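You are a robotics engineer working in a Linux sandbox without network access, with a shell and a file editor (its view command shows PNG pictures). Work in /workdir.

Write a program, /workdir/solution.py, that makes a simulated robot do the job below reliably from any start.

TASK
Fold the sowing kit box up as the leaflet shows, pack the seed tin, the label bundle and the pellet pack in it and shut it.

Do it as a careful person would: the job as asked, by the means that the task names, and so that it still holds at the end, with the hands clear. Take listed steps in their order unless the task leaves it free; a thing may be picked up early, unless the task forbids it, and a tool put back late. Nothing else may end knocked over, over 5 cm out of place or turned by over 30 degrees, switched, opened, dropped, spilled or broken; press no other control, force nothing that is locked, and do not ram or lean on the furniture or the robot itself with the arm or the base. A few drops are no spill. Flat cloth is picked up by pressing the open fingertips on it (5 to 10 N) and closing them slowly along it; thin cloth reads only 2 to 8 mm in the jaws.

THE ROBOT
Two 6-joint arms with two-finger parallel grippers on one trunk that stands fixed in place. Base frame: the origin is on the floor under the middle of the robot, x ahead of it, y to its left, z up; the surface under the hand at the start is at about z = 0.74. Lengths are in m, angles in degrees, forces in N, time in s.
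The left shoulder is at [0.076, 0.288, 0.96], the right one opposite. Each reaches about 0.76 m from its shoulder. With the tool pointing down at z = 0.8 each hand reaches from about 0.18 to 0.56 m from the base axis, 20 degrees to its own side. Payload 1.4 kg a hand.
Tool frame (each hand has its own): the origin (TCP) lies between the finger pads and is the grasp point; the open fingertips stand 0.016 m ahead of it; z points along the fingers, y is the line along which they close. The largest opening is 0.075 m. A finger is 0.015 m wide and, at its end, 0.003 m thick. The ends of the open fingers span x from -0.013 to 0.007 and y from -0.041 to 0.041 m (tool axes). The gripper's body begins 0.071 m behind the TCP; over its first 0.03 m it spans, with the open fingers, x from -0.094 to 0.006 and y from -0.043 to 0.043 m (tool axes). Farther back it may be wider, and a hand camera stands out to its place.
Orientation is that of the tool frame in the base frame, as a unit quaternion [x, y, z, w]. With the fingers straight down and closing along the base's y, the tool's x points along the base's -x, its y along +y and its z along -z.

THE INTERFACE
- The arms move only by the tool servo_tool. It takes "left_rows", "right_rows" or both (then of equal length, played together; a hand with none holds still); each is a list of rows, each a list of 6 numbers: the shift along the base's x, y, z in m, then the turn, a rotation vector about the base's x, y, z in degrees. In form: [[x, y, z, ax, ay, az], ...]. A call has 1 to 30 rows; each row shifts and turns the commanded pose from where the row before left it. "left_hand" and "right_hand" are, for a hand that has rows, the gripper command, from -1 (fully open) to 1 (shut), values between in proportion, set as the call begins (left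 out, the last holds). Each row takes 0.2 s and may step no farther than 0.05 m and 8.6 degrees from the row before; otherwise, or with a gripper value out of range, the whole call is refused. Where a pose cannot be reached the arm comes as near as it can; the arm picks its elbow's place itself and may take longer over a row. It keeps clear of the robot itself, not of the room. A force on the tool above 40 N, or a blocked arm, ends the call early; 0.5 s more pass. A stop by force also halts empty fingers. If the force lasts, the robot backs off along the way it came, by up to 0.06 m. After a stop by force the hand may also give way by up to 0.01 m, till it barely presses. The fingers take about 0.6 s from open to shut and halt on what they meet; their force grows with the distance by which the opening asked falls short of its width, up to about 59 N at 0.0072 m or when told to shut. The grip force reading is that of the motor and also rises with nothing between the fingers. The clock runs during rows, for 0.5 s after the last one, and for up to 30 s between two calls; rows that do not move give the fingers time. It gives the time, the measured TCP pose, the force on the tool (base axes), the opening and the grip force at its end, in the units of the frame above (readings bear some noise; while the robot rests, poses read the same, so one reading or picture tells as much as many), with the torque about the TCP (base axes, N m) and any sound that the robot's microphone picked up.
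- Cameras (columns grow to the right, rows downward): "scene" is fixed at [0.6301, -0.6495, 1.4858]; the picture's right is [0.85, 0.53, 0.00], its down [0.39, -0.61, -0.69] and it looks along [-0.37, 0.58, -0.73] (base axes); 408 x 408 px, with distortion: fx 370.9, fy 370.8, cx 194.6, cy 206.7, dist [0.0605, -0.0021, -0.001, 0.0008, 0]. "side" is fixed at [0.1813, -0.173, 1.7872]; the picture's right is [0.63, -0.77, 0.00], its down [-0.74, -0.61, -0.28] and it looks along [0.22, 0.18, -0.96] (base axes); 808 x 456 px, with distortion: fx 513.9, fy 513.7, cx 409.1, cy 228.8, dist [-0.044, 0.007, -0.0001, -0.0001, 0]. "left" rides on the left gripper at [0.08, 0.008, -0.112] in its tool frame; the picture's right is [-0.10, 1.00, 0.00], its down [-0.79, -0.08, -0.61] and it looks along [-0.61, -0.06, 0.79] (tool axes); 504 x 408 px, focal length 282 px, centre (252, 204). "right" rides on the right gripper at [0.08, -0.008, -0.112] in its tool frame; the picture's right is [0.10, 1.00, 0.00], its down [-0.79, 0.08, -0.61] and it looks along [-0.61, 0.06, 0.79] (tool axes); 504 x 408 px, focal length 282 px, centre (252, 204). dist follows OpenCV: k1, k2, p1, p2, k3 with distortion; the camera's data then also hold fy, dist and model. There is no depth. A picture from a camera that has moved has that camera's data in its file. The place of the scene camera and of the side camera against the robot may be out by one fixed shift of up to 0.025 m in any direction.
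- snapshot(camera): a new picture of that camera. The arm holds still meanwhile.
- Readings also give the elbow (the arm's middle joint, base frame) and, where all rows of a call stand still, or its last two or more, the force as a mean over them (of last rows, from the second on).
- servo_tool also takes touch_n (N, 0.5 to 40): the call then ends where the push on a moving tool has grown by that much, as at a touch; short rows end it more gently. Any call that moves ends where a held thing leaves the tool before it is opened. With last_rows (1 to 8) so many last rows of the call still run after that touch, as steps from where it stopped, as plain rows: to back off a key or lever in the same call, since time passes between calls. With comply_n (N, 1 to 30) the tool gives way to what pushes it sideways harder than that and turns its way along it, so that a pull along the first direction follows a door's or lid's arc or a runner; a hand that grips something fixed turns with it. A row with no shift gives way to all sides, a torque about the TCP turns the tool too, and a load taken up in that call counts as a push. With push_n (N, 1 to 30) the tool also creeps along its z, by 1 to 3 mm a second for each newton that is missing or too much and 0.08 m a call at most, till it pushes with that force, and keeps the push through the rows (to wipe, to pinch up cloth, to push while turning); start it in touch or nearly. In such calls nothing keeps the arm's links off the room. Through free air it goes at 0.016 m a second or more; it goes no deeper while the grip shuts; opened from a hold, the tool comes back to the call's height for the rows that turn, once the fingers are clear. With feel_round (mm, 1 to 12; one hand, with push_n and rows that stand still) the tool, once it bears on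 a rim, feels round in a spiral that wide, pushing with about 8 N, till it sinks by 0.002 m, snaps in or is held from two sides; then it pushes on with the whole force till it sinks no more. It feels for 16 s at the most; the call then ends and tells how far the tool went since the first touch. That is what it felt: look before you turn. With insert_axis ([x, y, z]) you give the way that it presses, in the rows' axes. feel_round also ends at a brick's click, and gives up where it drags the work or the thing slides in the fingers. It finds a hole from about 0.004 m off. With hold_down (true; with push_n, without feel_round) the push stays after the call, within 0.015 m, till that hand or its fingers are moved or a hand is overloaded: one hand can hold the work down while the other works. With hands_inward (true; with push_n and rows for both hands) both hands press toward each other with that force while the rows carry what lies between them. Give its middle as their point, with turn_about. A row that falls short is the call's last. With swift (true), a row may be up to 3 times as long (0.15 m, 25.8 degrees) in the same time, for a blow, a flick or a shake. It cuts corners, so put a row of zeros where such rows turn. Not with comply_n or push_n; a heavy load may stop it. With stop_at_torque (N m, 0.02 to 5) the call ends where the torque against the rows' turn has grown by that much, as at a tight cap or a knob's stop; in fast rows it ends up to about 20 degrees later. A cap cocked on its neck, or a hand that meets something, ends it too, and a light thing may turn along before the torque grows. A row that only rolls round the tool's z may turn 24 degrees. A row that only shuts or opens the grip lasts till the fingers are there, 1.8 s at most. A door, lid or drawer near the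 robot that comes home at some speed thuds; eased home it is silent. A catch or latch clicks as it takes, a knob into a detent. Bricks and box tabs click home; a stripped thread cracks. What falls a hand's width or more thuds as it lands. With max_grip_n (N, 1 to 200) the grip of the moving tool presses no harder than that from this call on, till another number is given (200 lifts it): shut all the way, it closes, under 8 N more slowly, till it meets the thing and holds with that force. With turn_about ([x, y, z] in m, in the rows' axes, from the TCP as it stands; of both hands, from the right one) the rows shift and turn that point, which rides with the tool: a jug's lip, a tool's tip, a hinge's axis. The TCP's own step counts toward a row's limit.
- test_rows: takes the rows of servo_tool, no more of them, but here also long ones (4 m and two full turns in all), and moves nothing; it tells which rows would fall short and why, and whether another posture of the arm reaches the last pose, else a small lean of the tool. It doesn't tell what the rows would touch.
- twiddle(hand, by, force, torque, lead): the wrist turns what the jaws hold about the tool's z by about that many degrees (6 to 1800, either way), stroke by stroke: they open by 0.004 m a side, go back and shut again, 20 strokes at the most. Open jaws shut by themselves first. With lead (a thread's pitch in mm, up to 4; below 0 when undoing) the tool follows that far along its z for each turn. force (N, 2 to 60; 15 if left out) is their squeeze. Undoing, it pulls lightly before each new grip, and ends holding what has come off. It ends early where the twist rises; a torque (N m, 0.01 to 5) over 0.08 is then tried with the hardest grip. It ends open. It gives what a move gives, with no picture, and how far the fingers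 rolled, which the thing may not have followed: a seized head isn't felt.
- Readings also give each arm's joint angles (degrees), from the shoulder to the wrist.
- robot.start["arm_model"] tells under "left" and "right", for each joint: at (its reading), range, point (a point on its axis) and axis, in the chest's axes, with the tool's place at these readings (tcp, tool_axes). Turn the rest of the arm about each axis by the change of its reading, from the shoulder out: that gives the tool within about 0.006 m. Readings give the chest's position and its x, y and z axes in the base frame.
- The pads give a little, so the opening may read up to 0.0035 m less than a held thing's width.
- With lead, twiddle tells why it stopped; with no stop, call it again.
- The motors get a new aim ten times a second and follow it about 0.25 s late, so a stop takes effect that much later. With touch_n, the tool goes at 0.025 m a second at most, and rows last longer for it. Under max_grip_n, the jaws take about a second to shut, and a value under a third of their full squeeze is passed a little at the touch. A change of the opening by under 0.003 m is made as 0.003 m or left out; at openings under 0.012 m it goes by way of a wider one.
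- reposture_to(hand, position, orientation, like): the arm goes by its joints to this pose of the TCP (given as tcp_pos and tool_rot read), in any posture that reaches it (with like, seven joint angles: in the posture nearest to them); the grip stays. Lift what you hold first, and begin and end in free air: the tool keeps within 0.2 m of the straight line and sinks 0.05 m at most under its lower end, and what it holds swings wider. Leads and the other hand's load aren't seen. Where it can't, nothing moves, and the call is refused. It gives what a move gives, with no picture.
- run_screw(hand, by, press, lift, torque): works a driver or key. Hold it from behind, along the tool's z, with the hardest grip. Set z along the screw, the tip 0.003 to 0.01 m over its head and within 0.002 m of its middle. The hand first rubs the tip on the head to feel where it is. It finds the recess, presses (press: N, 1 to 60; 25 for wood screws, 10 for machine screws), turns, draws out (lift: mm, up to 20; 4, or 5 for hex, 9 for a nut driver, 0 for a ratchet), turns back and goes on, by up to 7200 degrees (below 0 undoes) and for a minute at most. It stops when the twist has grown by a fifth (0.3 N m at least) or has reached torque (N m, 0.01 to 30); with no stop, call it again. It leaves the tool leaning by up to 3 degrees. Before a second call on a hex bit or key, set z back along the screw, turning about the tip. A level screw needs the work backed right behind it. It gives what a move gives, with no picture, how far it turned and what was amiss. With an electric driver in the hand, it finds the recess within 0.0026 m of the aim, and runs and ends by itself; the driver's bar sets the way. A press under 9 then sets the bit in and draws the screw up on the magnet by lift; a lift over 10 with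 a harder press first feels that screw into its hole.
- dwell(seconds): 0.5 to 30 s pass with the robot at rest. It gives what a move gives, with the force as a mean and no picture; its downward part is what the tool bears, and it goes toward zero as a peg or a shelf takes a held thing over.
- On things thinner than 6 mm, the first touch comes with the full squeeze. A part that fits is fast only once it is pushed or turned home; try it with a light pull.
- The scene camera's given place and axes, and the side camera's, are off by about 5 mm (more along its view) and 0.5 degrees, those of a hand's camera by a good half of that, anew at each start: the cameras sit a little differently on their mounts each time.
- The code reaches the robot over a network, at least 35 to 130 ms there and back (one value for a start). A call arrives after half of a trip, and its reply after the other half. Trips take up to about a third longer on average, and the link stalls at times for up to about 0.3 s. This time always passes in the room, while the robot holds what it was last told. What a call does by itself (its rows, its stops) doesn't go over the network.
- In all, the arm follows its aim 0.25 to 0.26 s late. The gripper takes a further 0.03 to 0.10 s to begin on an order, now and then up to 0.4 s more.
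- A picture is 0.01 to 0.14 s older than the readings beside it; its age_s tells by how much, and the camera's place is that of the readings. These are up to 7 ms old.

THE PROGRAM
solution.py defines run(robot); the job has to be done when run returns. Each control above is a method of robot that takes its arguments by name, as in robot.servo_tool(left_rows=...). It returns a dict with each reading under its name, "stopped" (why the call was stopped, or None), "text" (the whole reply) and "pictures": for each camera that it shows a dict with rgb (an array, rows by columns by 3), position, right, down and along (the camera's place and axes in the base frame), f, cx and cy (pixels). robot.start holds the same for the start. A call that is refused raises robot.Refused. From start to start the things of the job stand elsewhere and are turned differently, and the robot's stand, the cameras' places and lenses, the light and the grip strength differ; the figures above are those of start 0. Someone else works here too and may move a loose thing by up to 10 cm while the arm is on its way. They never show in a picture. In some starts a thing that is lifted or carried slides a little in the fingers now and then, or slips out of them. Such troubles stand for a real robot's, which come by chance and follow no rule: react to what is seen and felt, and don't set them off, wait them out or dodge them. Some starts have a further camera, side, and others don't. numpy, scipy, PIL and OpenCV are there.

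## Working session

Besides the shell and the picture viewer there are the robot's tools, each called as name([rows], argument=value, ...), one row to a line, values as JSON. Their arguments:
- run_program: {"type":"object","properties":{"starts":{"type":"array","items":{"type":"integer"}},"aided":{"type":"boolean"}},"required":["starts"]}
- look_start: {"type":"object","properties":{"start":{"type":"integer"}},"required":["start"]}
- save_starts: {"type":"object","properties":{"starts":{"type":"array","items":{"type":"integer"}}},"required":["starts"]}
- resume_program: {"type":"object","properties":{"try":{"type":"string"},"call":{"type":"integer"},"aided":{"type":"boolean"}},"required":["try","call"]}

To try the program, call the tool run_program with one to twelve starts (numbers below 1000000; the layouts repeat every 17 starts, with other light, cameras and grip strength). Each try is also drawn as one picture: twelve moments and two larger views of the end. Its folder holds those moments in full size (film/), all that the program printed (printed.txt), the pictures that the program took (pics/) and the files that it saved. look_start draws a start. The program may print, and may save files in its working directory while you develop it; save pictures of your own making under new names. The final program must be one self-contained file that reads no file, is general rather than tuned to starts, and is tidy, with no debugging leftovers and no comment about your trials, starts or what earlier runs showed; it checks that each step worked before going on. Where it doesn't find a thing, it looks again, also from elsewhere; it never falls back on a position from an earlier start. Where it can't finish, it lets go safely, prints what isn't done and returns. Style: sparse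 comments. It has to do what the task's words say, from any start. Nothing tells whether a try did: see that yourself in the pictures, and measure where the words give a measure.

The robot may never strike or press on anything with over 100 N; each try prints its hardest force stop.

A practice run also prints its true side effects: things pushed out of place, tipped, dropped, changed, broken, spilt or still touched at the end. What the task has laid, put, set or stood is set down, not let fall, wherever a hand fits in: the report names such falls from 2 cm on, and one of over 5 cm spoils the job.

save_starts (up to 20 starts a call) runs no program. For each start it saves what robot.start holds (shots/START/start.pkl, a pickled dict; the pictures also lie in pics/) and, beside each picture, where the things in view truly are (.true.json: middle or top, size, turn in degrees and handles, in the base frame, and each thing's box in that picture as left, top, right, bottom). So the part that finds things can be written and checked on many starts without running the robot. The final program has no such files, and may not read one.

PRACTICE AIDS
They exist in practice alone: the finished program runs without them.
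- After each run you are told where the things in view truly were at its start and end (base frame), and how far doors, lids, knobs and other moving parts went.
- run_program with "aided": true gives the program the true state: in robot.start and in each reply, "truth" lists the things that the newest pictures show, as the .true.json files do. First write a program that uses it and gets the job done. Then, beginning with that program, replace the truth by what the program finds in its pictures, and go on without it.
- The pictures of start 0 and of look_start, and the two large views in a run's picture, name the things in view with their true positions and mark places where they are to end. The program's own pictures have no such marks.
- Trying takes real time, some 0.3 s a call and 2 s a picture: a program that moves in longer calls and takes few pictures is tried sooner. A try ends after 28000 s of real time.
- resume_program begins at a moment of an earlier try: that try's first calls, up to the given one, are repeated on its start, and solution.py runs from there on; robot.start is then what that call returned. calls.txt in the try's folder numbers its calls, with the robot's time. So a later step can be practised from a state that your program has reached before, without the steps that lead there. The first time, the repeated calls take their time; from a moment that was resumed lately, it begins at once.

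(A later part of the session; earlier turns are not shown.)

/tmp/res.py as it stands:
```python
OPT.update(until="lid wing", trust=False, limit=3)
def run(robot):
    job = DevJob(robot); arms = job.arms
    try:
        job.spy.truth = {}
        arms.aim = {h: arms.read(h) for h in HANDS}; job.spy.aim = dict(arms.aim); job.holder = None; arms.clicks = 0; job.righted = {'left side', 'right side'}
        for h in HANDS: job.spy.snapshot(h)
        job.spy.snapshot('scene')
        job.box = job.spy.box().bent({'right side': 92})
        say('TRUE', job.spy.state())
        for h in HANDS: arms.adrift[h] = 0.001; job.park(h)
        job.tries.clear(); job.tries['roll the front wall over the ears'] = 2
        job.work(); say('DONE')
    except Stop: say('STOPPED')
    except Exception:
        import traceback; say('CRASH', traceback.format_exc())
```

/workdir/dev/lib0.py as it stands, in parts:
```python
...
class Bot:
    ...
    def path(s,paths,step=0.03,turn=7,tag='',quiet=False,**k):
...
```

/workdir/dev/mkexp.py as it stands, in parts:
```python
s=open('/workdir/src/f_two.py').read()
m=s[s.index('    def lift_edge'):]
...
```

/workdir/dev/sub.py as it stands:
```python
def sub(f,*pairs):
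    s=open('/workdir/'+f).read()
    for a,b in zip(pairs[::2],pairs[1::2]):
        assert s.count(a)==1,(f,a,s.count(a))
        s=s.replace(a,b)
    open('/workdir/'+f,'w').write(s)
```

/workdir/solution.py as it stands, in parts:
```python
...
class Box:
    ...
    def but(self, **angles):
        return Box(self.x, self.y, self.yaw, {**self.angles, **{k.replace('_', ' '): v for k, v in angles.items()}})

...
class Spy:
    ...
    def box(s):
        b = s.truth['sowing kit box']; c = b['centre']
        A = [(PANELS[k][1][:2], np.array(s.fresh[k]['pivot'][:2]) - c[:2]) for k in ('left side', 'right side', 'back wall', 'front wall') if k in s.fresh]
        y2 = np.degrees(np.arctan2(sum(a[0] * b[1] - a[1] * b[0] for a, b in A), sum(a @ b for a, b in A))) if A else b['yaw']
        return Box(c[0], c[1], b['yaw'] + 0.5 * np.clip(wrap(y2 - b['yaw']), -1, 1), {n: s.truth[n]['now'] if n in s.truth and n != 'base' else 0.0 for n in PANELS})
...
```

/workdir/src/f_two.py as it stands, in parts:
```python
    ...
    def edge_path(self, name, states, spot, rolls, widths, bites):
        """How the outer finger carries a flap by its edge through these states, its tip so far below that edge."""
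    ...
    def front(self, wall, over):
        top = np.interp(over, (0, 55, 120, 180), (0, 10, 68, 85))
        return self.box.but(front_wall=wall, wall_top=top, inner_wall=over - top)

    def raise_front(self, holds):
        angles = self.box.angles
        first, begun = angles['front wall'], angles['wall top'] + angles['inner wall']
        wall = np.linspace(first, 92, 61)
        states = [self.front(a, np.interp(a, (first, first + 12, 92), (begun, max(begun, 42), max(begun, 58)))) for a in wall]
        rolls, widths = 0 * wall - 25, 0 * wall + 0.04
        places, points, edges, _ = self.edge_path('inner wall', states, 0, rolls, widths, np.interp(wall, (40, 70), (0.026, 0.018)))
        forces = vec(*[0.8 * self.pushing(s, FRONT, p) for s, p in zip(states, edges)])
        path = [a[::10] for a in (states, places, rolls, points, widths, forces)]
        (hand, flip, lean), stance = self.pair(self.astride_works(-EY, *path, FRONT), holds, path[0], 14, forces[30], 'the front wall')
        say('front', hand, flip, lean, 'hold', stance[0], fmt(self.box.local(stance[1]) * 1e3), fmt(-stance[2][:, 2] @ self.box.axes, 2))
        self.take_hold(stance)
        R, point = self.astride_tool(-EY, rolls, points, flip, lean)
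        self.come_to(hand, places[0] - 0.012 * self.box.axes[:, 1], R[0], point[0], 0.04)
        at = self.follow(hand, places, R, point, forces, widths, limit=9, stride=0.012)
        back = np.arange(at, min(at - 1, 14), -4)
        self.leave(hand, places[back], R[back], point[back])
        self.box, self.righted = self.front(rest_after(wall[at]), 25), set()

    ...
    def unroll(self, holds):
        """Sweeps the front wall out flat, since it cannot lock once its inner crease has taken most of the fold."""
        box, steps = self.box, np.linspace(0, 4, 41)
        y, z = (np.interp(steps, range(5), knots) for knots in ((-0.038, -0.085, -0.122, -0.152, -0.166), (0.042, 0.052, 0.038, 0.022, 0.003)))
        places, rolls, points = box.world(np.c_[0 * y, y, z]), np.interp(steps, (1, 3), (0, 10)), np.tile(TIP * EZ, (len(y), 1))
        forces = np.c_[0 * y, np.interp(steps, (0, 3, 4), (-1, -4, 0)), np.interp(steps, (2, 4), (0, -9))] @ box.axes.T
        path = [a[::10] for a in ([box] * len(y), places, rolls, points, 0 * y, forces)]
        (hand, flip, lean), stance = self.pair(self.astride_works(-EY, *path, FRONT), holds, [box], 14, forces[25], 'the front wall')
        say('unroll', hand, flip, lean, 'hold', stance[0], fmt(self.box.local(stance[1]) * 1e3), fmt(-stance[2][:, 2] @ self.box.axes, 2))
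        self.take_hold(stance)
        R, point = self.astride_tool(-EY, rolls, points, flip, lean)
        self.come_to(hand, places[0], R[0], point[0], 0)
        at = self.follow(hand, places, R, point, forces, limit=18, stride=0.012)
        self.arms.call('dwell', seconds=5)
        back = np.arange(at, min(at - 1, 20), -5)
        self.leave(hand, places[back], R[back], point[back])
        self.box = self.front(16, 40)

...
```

resume_program(try="094_start130", call=577, aided=true)

```text
start 130: the program ran to its end; ended at 1165 s after 97 calls; force stops 0; side effects: none; picture: runs/104_start130/film.png
truly, at the start (base frame, m): sowing kit box middle [0.496, 0.133, 0.741], turned 13.0 degrees; seed tin middle [0.539, -0.292, 0.75], turned -161.0 degrees; sowing kit box inside top [0.496, 0.135, 0.743], turned 13.0 degrees; label bundle middle [0.597, -0.148, 0.749], turned 162.0 degrees; pellet pack middle [0.469, -0.144, 0.75], turned -174.0 degrees; sowing kit box left side middle [0.394, 0.109, 0.741], turned to -0.0 degrees (shut 90.0, open 0.0); sowing kit box left front ear middle [0.417, 0.01, 0.741], turned to -0.0 degrees (shut 90.0, open 0.0); sowing kit box left back ear middle [0.371, 0.207, 0.741], turned to 0.0 degrees (shut 90.0, open 0.0); sowing kit box front wall middle [0.519, 0.035, 0.741], turned to -0.0 degrees (shut 90.0, open 0.0); sowing kit box wall top middle [0.526, 0.009, 0.741], turned to -0.0 degrees (shut 90.0, open 0.0); sowing kit box back wall middle [0.474, 0.232, 0.741], turned to -0.0 degrees (shut 90.0, open 0.0); sowing kit box inner wall middle [0.532, -0.018, 0.741], turned to 0.0 degrees (shut 90.0, open 0.0); sowing kit box left lid wing middle [0.358, 0.306, 0.741], turned to 0.0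 degrees (shut 90.0, open 0.0); sowing kit box lid middle [0.452, 0.325, 0.741], turned to 0.0 degrees (shut 90.0, open 0.0); sowing kit box right side middle [0.599, 0.157, 0.741], turned to -0.0 degrees (shut 90.0, open 0.0); sowing kit box right front ear middle [0.622, 0.058, 0.741], turned to -0.0 degrees (shut 90.0, open 0.0)
truly, at the end (base frame, m): sowing kit box middle [0.412, -0.044, 0.741], turned -3.0 degrees; seed tin middle [0.539, -0.292, 0.75], turned -161.0 degrees; sowing kit box inside top [0.412, -0.043, 0.743], turned -3.0 degrees; label bundle middle [0.423, -0.279, 0.749], turned -179.0 degrees; pellet pack middle [0.44, -0.358, 0.75], turned -180.0 degrees; sowing kit box inner wall middle [0.405, -0.175, 0.788], turned to 30.8 degrees (shut 90.0, open 0.0); sowing kit box left back ear middle [0.36, 0.028, 0.766], turned to 96.9 degrees (shut 90.0, open 0.0); sowing kit box wall top middle [0.406, -0.167, 0.763], turned to 22.1 degrees (shut 90.0, open 0.0); sowing kit box left front ear middle [0.355, -0.118, 0.767], turned to 84.5 degrees (shut 90.0, open 0.0); sowing kit box left side middle [0.329, -0.04, 0.766], turned to 88.0 degrees (shut 90.0, open 0.0); sowing kit box front wall middle [0.407, -0.143, 0.751], turned to 23.3 degrees (shut 90.0, open 0.0); sowing kit box right back ear middle [0.473, 0.024, 0.768], turned to 93.3 degrees (shut 90.0, open 0.0); sowing kit box back wall middle [0.417, 0.056, 0.742], turned to 0.1 degrees (shut 90.0, open 0.0); sowing kit box right front ear middle [0.464, -0.125, 0.769], turned to 79.9 degrees (shut 90.0, open 0.0); sowing kit box left lid wing middle [0.326, 0.159, 0.742], turned to 0.3 degrees (shut 90.0, open 0.0); sowing kit box lid middle [0.421, 0.152, 0.742], turned to -0.1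 degrees (shut 90.0, open 0.0)
truly, parts that move: sowing kit box left side turns from 90 (shut) to 0 (open) degrees: -0 at the start, -0 to 91.6 on the way, 88 at the end; sowing kit box left front ear turns from 90 (shut) to 0 (open) degrees: -0 at the start, -0 to 88.5 on the way, 84.5 at the end; sowing kit box left back ear turns from 90 (shut) to 0 (open) degrees: 0 at the start, 0 to 96.9 on the way, 96.9 at the end; sowing kit box front wall turns from 90 (shut) to 0 (open) degrees: -0 at the start, -0 to 54.2 on the way, 23.3 at the end; sowing kit box wall top turns from 90 (shut) to 0 (open) degrees: -0 at the start, -0.7 to 38.9 on the way, 22.1 at the end; sowing kit box back wall turns from 90 (shut) to 0 (open) degrees: -0 at the start, -0 to 0.1 on the way, 0.1 at the end; sowing kit box inner wall turns from 90 (shut) to 0 (open) degrees: 0 at the start, 0 to 66.1 on the way, 30.8 at the end; sowing kit box left lid wing turns from 90 (shut) to 0 (open) degrees: 0 at the start, 0 to 0.3 on the way, 0.3 at the end
```

```bash
cd /workdir && W=200 ./oe 104 | awk '/^STEP/{p=1} /^STEP push/{p=0} p||/^LOOK/' | cut -c1-185
```

```text
STEP flatten the front wall 1
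unroll right -1 0 hold left [0.0 55.0 3.0] [-0.02 0.50 0.87]
#570 L[1 51 79] w0 f[0 1 1]  box 411 -44 -2.9
#571 L[1 51 16] w0 f[0 0 -1]
#572 L[-3 52 7] w0 f[2 -2 -6]  box 412 -44 -2.9
#573 L[-4 55 4] w0 f[0 0 -13]
#574 R[-1 -38 103] w0 f[1 1 0]
#575 R[0 -38 44] w0 f[1 0 -1]
#576 L[-5 55 4] w0 f[0 1 -15] R[-2 -44 42] w0 f[-2 -1 -1] | err 0 1 [0 5 0] slid [-1 0 0] ff [0 -1 0.0] felt [0.1 -0.1 -0.3]
#577 L[-5 54 4] w0 f[1 -1 -16] R[-5 -63 43] w0 f[-2 -2 1] FW=49 WT=38 IW=65 | err 4 5 [3 5 3] slid [-1 -1 0] ff [0 -1.4 0.0] felt [0.1 0 0.7]
#578 L[-5 54 4] w0 f[1 -1 -14] R[-3 -80 50] w0 f[-2 -2 0] FW=38 WT=34 IW=60 | err 8 9 [2 3 0] slid [-1 -1 0] ff [0 -1.8 0.0] felt [0.3 0.1 0.3]
#579 L[-4 55 4] w0 f[1 0 -14] R[-3 -94 49] w0 f[1 0 1] FW=29 WT=32 IW=58 | err 12 13 [2 2 0] ff [0 -2.2 0.0] felt [0.3 -0.5 0.7]
#580 L[-4 55 4] w0 f[1 0 -13] R[0 -110 46] w0 f[-1 -1 -1] FW=23 WT=28 IW=53 RFE=87 | err 17 16 [-1 -1 -4] ff [0 -2.7 0.0] felt [0.1 -0.8 -1.4]
#581 L[-5 54 4] w0 f[0 1 -15] R[0 -125 38] w0 f[-1 -1 -1] FW=13 WT=26 IW=50 LFE=87 RFE=86 | err 20 20 [-1 2 0] slid [-1 -1 0] ff [0 -3 0.0] felt [0.2 -0.7 -1.3]
#582 L[-5 54 4] w0 f[0 0 -14] R[0 -135 28] w0 f[0 0 0] FW=4 WT=24 IW=47 LFE=85 RS=91 RFE=81 | err 24 25 [-1 0 4] slid [-1 -1 0] ff [0 -3.4 -1.8] felt [0.1 -1.3 -1.1]
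#583 L[-5 55 4] w0 f[1 1 -13] R[-1 -146 18] w0 f[0 -2 -1] FW=0 WT=12 IW=33 RFE=80 | err 29 29 [-1 -3 5] ff [0 -3.9 -4.1] felt [-0.1 -2.2 -1.1]
#584 L[-4 56 4] w0 f[1 1 -16] R[-1 -151 11] w0 f[0 -1 -2] WT=0 IW=26 | err 34 34 [0 -6 4] slid [0 1 0] ff [0 -2.4 -6.3] felt [0.1 -1.7 -2.3]
#585 L[-5 55 4] w0 f[0 1 -13] R[0 -153 2] w0 f[2 -2 -6] WT=-1 IW=1 | err 40 37 [-2 -13 1] ff [0 0 -9.0] felt [0.6 -1 -5.3]
#586 L[-5 55 4] w0 f[2 0 -13] R[0 -154 2] w0 f[0 -3 -5] | err 40 37 [-2 -12 1] slid [0 1 0] ff [0 0 -9.0] felt [0.6 -2.6 -5.0]
#587 L[-5 56 4] w0 f[0 3 -12] R[1 -161 2] w0 f[3 -3 -5] WT=0 IW=0 | err 40 39 [-2 -4 1] slid [-1 1 0] ff [0 0 -9.0] felt [0.4 -3 -4.8]
#588 L[-5 55 3] w0 f[-1 0 -16] R[1 -166 2] w0 f[0 -1 -2] | err 40 40 [-3 1 1] slid [-1 0 0] ff [0 0 -9.0] felt [0 -2.6 -4.4]
#589 dwell
#590 L[-5 54 4] w0 f[1 1 -13] R[-3 -138 83] w0 f[-1 0 1] FW=11 WT=12 IW=17 LS=91 RS=90
#591 L[-7 55 73] w0 f[0 -1 0]
#592 L[-69 79 240] w0 f[0 0 -1]
#594 R[-56 -167 239] w0 f[-1 -1 0]  box 412 -44 -2.8
LOOK #595 t1046 cpu3.4 box 412 -44 -3.2 err -0.4 0.3 -0.3 FW=11(+4) WT=12(-2) IW=17(-7) LS=91 LFE=85(+4) LBE=97 RS=90(+2) RFE=80(+8) RBE=93
STEP fold the front wall up 1
front right -1 0 hold left [0.0 55.0 3.0] [-0.04 0.67 0.74]
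#596 R[-33 -337 241] w0 f[1 0 0]  box 412 -44 -2.9
#597 L[5 52 79] w0 f[0 1 0]
#598 L[5 53 17] w0 f[0 0 -1]
#599 L[0 56 7] w0 f[2 -1 -5]
#600 L[-2 57 4] w0 f[0 -2 -16]
#601 R[-1 -152 89] w40 f[0 0 0]
#602 R[0 -151 29] w40 f[0 0 -1] FW=12
#603 L[-4 56 4] w0 f[-1 -1 -14] R[-3 -135 30] w40 f[1 0 1] WT=13 IW=18 | err 0 1 [0 -5 -2] slid [-2 -2 0] ff [0 1.2 -0.3] felt [0.1 0.6 -0.6]
#604 L[-3 56 4] w0 f[-1 1 -14] R[-4 -129 39] w40 f[-1 0 1] FW=16 WT=14 IW=20 | err 4 4 [2 -1 2] slid [-1 -1 0] ff [0 1.6 -0.5] felt [0.3 -0.1 0.7]
#605 L[-4 57 4] w0 f[0 0 -13] R[-3 -118 51] w40 f[1 1 1] FW=22 WT=18 IW=24 RS=89 RFE=81 | err 8 8 [0 0 1] slid [-2 0 0] ff [0 1.7 -0.7] felt [0.5 -0.1 0.6]
#606 L[-4 57 4] w0 f[1 0 -13] R[-2 -110 60] w40 f[0 1 1] FW=30 WT=20 IW=26 LS=90 LFE=86 RS=88 RFE=82 | err 15 14 [-1 1 1] slid [-2 -1 0] ff [0 1.5 -0.4] felt [0.1 -0.2 1.4]
#607 L[-3 57 4] w0 f[1 1 -14] R[-2 -101 69] w40 f[2 1 1] FW=37 WT=22 IW=28 RS=87 | err 21 21 [0 1 0] slid [-1 -1 0] ff [0 1.5 0.1] felt [0.1 -0.1 1.6]
#608 L[-3 57 4] w0 f[1 1 -14] R[-2 -90 79] w40 f[-2 0 1] FW=44 WT=25 IW=32 RS=86 RFE=83 | err 28 28 [0 0 -2] slid [-1 0 0] ff [0 1.6 0.2] felt [0.1 0.6 0.7]
#609 L[-3 57 4] w0 f[1 1 -13] R[-2 -79 83] w40 f[0 1 0] FW=47 WT=29 IW=38 LFE=87 | err 35 35 [-1 1 0] slid [-1 -1 0] ff [0 1.7 0.1] felt [0.1 0.8 0.4]
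#610 L[-4 56 4] w0 f[0 -1 -13] R[-2 -66 86] w40 f[2 2 0] FW=52 WT=32 IW=42 RFE=84 | err 41 41 [0 -1 0] slid [-2 -1 0] ff [0 1.8 -0.1] felt [0 0.7 0.3]
#611 L[-3 56 4] w0 f[0 -1 -14] R[-2 -54 89] w40 f[0 2 0] FW=54 WT=34 IW=46 | err 48 48 [1 0 -3] slid [-1 -1 0] ff [0 1.9 -0.3] felt [-0.2 1 -0.8]
#612 L[-4 56 4] w0 f[1 0 -12] R[0 -37 83] w40 f[1 1 0] FW=23 WT=22 IW=31 LFE=85 RFE=80 | err 55 57 [-2 -4 0] slid [-2 -2 0] ff [0 2 -0.6] felt [-0.4 0.1 0]
#613 L[-2 57 4] w0 f[0 1 -12] R[-2 -30 81] w40 f[0 0 0] | err 60 60 [1 -1 -1] ff [0 2.1 -0.8] felt [-0.1 0.4 -0.8]
#614 L[-3 57 4] w0 f[0 0 -14] R[-2 -109 115] w40 f[0 0 0]
#615 L[-5 57 72] w0 f[2 0 0]
#616 L[-69 92 252] w0 f[0 0 0]
#618 R[-58 -154 253] w0 f[0 0 0]  box 412 -44 -2.8
LOOK #619 t1088 cpu2.9 box 411 -43 -3.0 err -0.9 0.8 -0.2 FW=23 WT=22(-17) IW=31(+17) LS=90(-7) LFE=85(+4) LBE=97 RS=86(+2) RFE=80(+9) RBE=93
STEP fold the front wall up 2
front right -1 -10 hold left [0.0 55.0 3.0] [-0.03 0.50 0.87]
#620 R[-31 -336 241] w0 f[-1 0 0]
#621 L[0 49 76] w0 f[2 -2 0]  box 412 -44 -2.9
#622 L[0 50 17] w0 f[1 -1 0]
#623 L[-2 53 7] w0 f[1 -1 -5] LFE=84
#624 L[-4 54 4] w0 f[1 -1 -13]
#625 R[4 -128 116] w40 f[-1 0 -1]
#626 R[5 -126 55] w40 f[-1 0 0]
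#627 L[-5 53 4] w0 f[2 -1 -13] R[3 -113 56] w40 f[1 0 0] | err 0 2 [1 -1 -2] slid [-1 -1 0] ff [0 0.5 -0.1] felt [0.2 0.6 -1.2]
#628 L[-4 54 4] w0 f[-1 0 -12] R[3 -106 63] w40 f[0 2 0] FW=31 WT=23 | err 11 9 [1 2 2] slid [0 -1 0] ff [0 0.4 1.0] felt [0.3 0.4 0.9]
#629 L[-4 54 4] w0 f[0 0 -15] R[4 -94 72] w40 f[1 1 0] FW=42 WT=24 LS=89 LFE=85 RS=85 RFE=81 | err 18 19 [1 -2 0] slid [0 -1 0] ff [0 0.6 1.6] felt [0.5 0.6 1.1]
#630 L[-5 54 4] w0 f[0 1 -14] R[8 -80 85] w40 f[1 1 1] FW=47 WT=28 IW=37 LFE=86 RS=84 RFE=82 | err 27 30 [-4 -3 -4] slid [0 -1 0] ff [0 1.2 2.3] felt [0.3 1 0.4]
#631 L[-5 53 4] w0 f[0 0 -14] R[8 -59 92] w40 f[1 1 0] FW=53 WT=33 IW=43 LS=88 RFE=83 | err 38 42 [-4 -7 -6] slid [0 -1 0] ff [0 2 2.4] felt [0.2 1.4 -0.5]
#632 L[-4 53 4] w0 f[0 -1 -14] R[5 -39 91] w40 f[0 0 -1] FW=23 WT=22 IW=31 LFE=85 RFE=80 | err 50 54 [-1 -8 -5] slid [0 -1 0] ff [0 2.8 2.0] felt [0.1 0.6 -1.0]
#633 L[-5 53 4] w0 f[0 0 -15] R[5 -28 83] w40 f[-1 1 0] | err 60 60 [-2 -5 -2] slid [-1 -2 0] ff [0 3.3 1.4] felt [0.2 0.4 -1.2]
#634 L[-5 54 4] w0 f[1 -1 -14] R[2 -99 123] w40 f[-1 0 1]
#635 L[-7 55 72] w0 f[-1 0 0] LFE=84
#636 L[-72 94 253] w0 f[-2 0 0]
#638 R[-61 -153 253] w0 f[1 -1 1]  box 412 -44 -2.8
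LOOK #639 t1127 cpu3.1 box 411 -43 -3.1 err -0.8 0.8 -0.2 FW=23 WT=22(-18) IW=31(+18) LS=88(-6) LFE=84(+4) LBE=97 RS=84(+3) RFE=80(+9) RBE=93
STEP fold the front wall up 3
front right -1 -10 hold left [0.0 55.0 3.0] [-0.03 0.50 0.87]
#640 R[-32 -337 240] w0 f[2 0 1]
#641 L[0 49 79] w0 f[0 0 0]  box 412 -44 -2.9
#642 L[1 50 14] w0 f[0 0 -2]
#643 L[-2 52 7] w0 f[1 -1 -5]
#644 L[-4 53 4] w0 f[2 0 -14]
#645 R[5 -126 115] w40 f[-1 1 -1]
#646 R[5 -126 55] w40 f[0 0 -1]
#647 L[-3 54 4] w0 f[0 0 -14] R[3 -113 54] w40 f[1 1 0] | err 0 0 [1 0 0] ff [0 0.5 -0.1] felt [0.1 0.4 -0.3]
#648 L[-4 54 4] w0 f[2 1 -14] R[4 -106 62] w40 f[-1 0 1] FW=31 | err 9 8 [0 1 1] slid [0 1 0] ff [0 0.4 0.8] felt [0.1 0.3 1.0]
#649 L[-4 54 4] w0 f[0 0 -15] R[5 -95 72] w40 f[-2 2 2] FW=42 WT=23 LFE=85 | err 17 18 [-1 -1 -1] ff [0 0.6 1.5] felt [0.3 0.7 1.0]
#650 L[-4 52 4] w0 f[1 -1 -14] R[7 -80 83] w40 f[0 2 1] FW=48 WT=28 IW=37 RS=83 RFE=81 | err 26 29 [-4 -5 -4] slid [-1 -1 0] ff [0 1.1 2.2] felt [0.3 0.8 0.7]
#651 L[-4 53 4] w0 f[1 -1 -13] R[5 -61 91] w40 f[-1 0 1] FW=52 WT=33 IW=44 LFE=86 RFE=82 | err 37 40 [-1 -5 -5] slid [-1 0 0] ff [0 2 2.5] felt [0 0.8 0.5]
#652 L[-4 52 4] w0 f[-1 0 -14] R[5 -39 93] w40 f[1 2 -1] FW=23 WT=22 IW=31 LFE=85 RFE=80 | err 48 54 [-2 -11 -7] slid [0 -1 0] ff [0 2.7 2.1] felt [0 0.3 -0.7]
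#653 L[-3 54 4] w0 f[-1 1 -14] R[4 -29 83] w40 f[1 0 -1] | err 60 60 [0 -2 -2] ff [0 3.4 1.4] felt [0.3 0.5 -1.2]
#654 L[-4 54 4] w0 f[-1 1 -14] R[3 -97 121] w40 f[2 0 2] LFE=84
#655 L[-5 55 73] w0 f[0 0 2]
#656 L[-71 95 252] w0 f[-1 0 0]
#658 R[-60 -154 252] w0 f[0 0 1]  box 412 -44 -2.8
LOOK #659 t1165 cpu3.0 box 411 -43 -3.1 err -0.8 0.7 -0.2 FW=23 WT=22(-18) IW=31(+18) LS=88(-6) LFE=84(+4) LBE=97 RS=83(+3) RFE=80(+9) RBE=93
STOPPED
```

```bash
cd /workdir && python - <<'P'
import sys; sys.path.insert(0,'dev')
from sub import sub
sub('src/f_two.py',
"""        places, points, edges, _ = self.edge_path('inner wall', states, 0, rolls, widths, np.interp(wall, (40, 70), (0.026, 0.018)))
""",
"""        bites = np.interp(wall, (40, 70), (0.026, 0.018)) if self.attempt == 1 else np.interp(wall, (15, 35), (0.026, 0.037))
        places, points, edges, _ = self.edge_path('inner wall', states, 0, rolls, widths, bites)
""",
"self.box = self.front(16, 40)", "self.box = self.box.but(front_wall=11, wall_top=12, inner_wall=17)")
P
sed -i "s/job.tries\['roll the front wall over the ears'\] = 2/job.tries['roll the front wall over the ears'] = 2; job.tries['fold the front wall up'] = 1/; s/limit=3/limit=4/" /tmp/res.py && ./mk /tmp/res.py - 095_start130:562 && grep -c "0.037))" solution.py
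```

```text
1
```

resume_program(try="094_start130", call=577, aided=true)

```text
start 130: the program ran to its end; ended at 1623 s after 367 calls; force stops 0; side effects: none; picture: runs/105_start130/film.png
truly, at the start (base frame, m): sowing kit box middle [0.496, 0.133, 0.741], turned 13.0 degrees; seed tin middle [0.539, -0.292, 0.75], turned -161.0 degrees; sowing kit box inside top [0.496, 0.135, 0.743], turned 13.0 degrees; label bundle middle [0.597, -0.148, 0.749], turned 162.0 degrees; pellet pack middle [0.469, -0.144, 0.75], turned -174.0 degrees; sowing kit box left side middle [0.394, 0.109, 0.741], turned to -0.0 degrees (shut 90.0, open 0.0); sowing kit box left front ear middle [0.417, 0.01, 0.741], turned to -0.0 degrees (shut 90.0, open 0.0); sowing kit box left back ear middle [0.371, 0.207, 0.741], turned to 0.0 degrees (shut 90.0, open 0.0); sowing kit box front wall middle [0.519, 0.035, 0.741], turned to -0.0 degrees (shut 90.0, open 0.0); sowing kit box wall top middle [0.526, 0.009, 0.741], turned to -0.0 degrees (shut 90.0, open 0.0); sowing kit box back wall middle [0.474, 0.232, 0.741], turned to -0.0 degrees (shut 90.0, open 0.0); sowing kit box inner wall middle [0.532, -0.018, 0.741], turned to 0.0 degrees (shut 90.0, open 0.0); sowing kit box left lid wing middle [0.358, 0.306, 0.741], turned to 0.0 degrees (shut 90.0, open 0.0); sowing kit box lid middle [0.452, 0.325, 0.741], turned to 0.0 degrees (shut 90.0, open 0.0); sowing kit box right side middle [0.599, 0.157, 0.741], turned to -0.0 degrees (shut 90.0, open 0.0); sowing kit box right front ear middle [0.622, 0.058, 0.741], turned to -0.0 degrees (shut 90.0, open 0.0)
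truly, at the end (base frame, m): sowing kit box middle [0.402, -0.04, 0.741], turned -8.0 degrees; seed tin middle [0.539, -0.292, 0.75], turned -161.0 degrees; sowing kit box inside top [0.402, -0.038, 0.743], turned -8.0 degrees; label bundle middle [0.423, -0.279, 0.749], turned -179.0 degrees; pellet pack middle [0.44, -0.358, 0.75], turned -180.0 degrees; sowing kit box inner wall middle [0.385, -0.165, 0.793], turned to 34.7 degrees (shut 90.0, open 0.0); sowing kit box left back ear middle [0.356, 0.037, 0.766], turned to 96.6 degrees (shut 90.0, open 0.0); sowing kit box wall top middle [0.386, -0.16, 0.767], turned to 19.3 degrees (shut 90.0, open 0.0); sowing kit box left side middle [0.321, -0.029, 0.766], turned to 88.5 degrees (shut 90.0, open 0.0); sowing kit box left front ear middle [0.34, -0.108, 0.766], turned to 84.6 degrees (shut 90.0, open 0.0); sowing kit box front wall middle [0.389, -0.137, 0.753], turned to 28.4 degrees (shut 90.0, open 0.0); sowing kit box back wall middle [0.415, 0.06, 0.742], turned to 0.1 degrees (shut 90.0, open 0.0); sowing kit box right back ear middle [0.468, 0.02, 0.768], turned to 101.4 degrees (shut 90.0, open 0.0); sowing kit box right front ear middle [0.447, -0.125, 0.768], turned to 79.9 degrees (shut 90.0, open 0.0); sowing kit box left lid wing middle [0.334, 0.171, 0.742], turned to 0.3 degrees (shut 90.0, open 0.0); sowing kit box lid middle [0.428, 0.155, 0.742], turned to -0.1 degrees (shut 90.0, open 0.0)
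truly, parts that move: sowing kit box left side turns from 90 (shut) to 0 (open) degrees: -0 at the start, -0 to 92 on the way, 88.5 at the end; sowing kit box left front ear turns from 90 (shut) to 0 (open) degrees: -0 at the start, -0 to 89.5 on the way, 84.6 at the end; sowing kit box left back ear turns from 90 (shut) to 0 (open) degrees: 0 at the start, 0 to 96.9 on the way, 96.6 at the end; sowing kit box front wall turns from 90 (shut) to 0 (open) degrees: -0 at the start, -0.1 to 85.7 on the way, 28.4 at the end; sowing kit box wall top turns from 90 (shut) to 0 (open) degrees: -0 at the start, -4.3 to 51.7 on the way, 19.3 at the end; sowing kit box back wall turns from 90 (shut) to 0 (open) degrees: -0 at the start, -0.1 to 5.2 on the way, 0.1 at the end; sowing kit box inner wall turns from 90 (shut) to 0 (open) degrees: 0 at the start, 0 to 118.1 on the way, 34.7 at the end; sowing kit box left lid wing turns from 90 (shut) to 0 (open) degrees: 0 at the start, 0 to 0.4 on the way, 0.3 at the end
```

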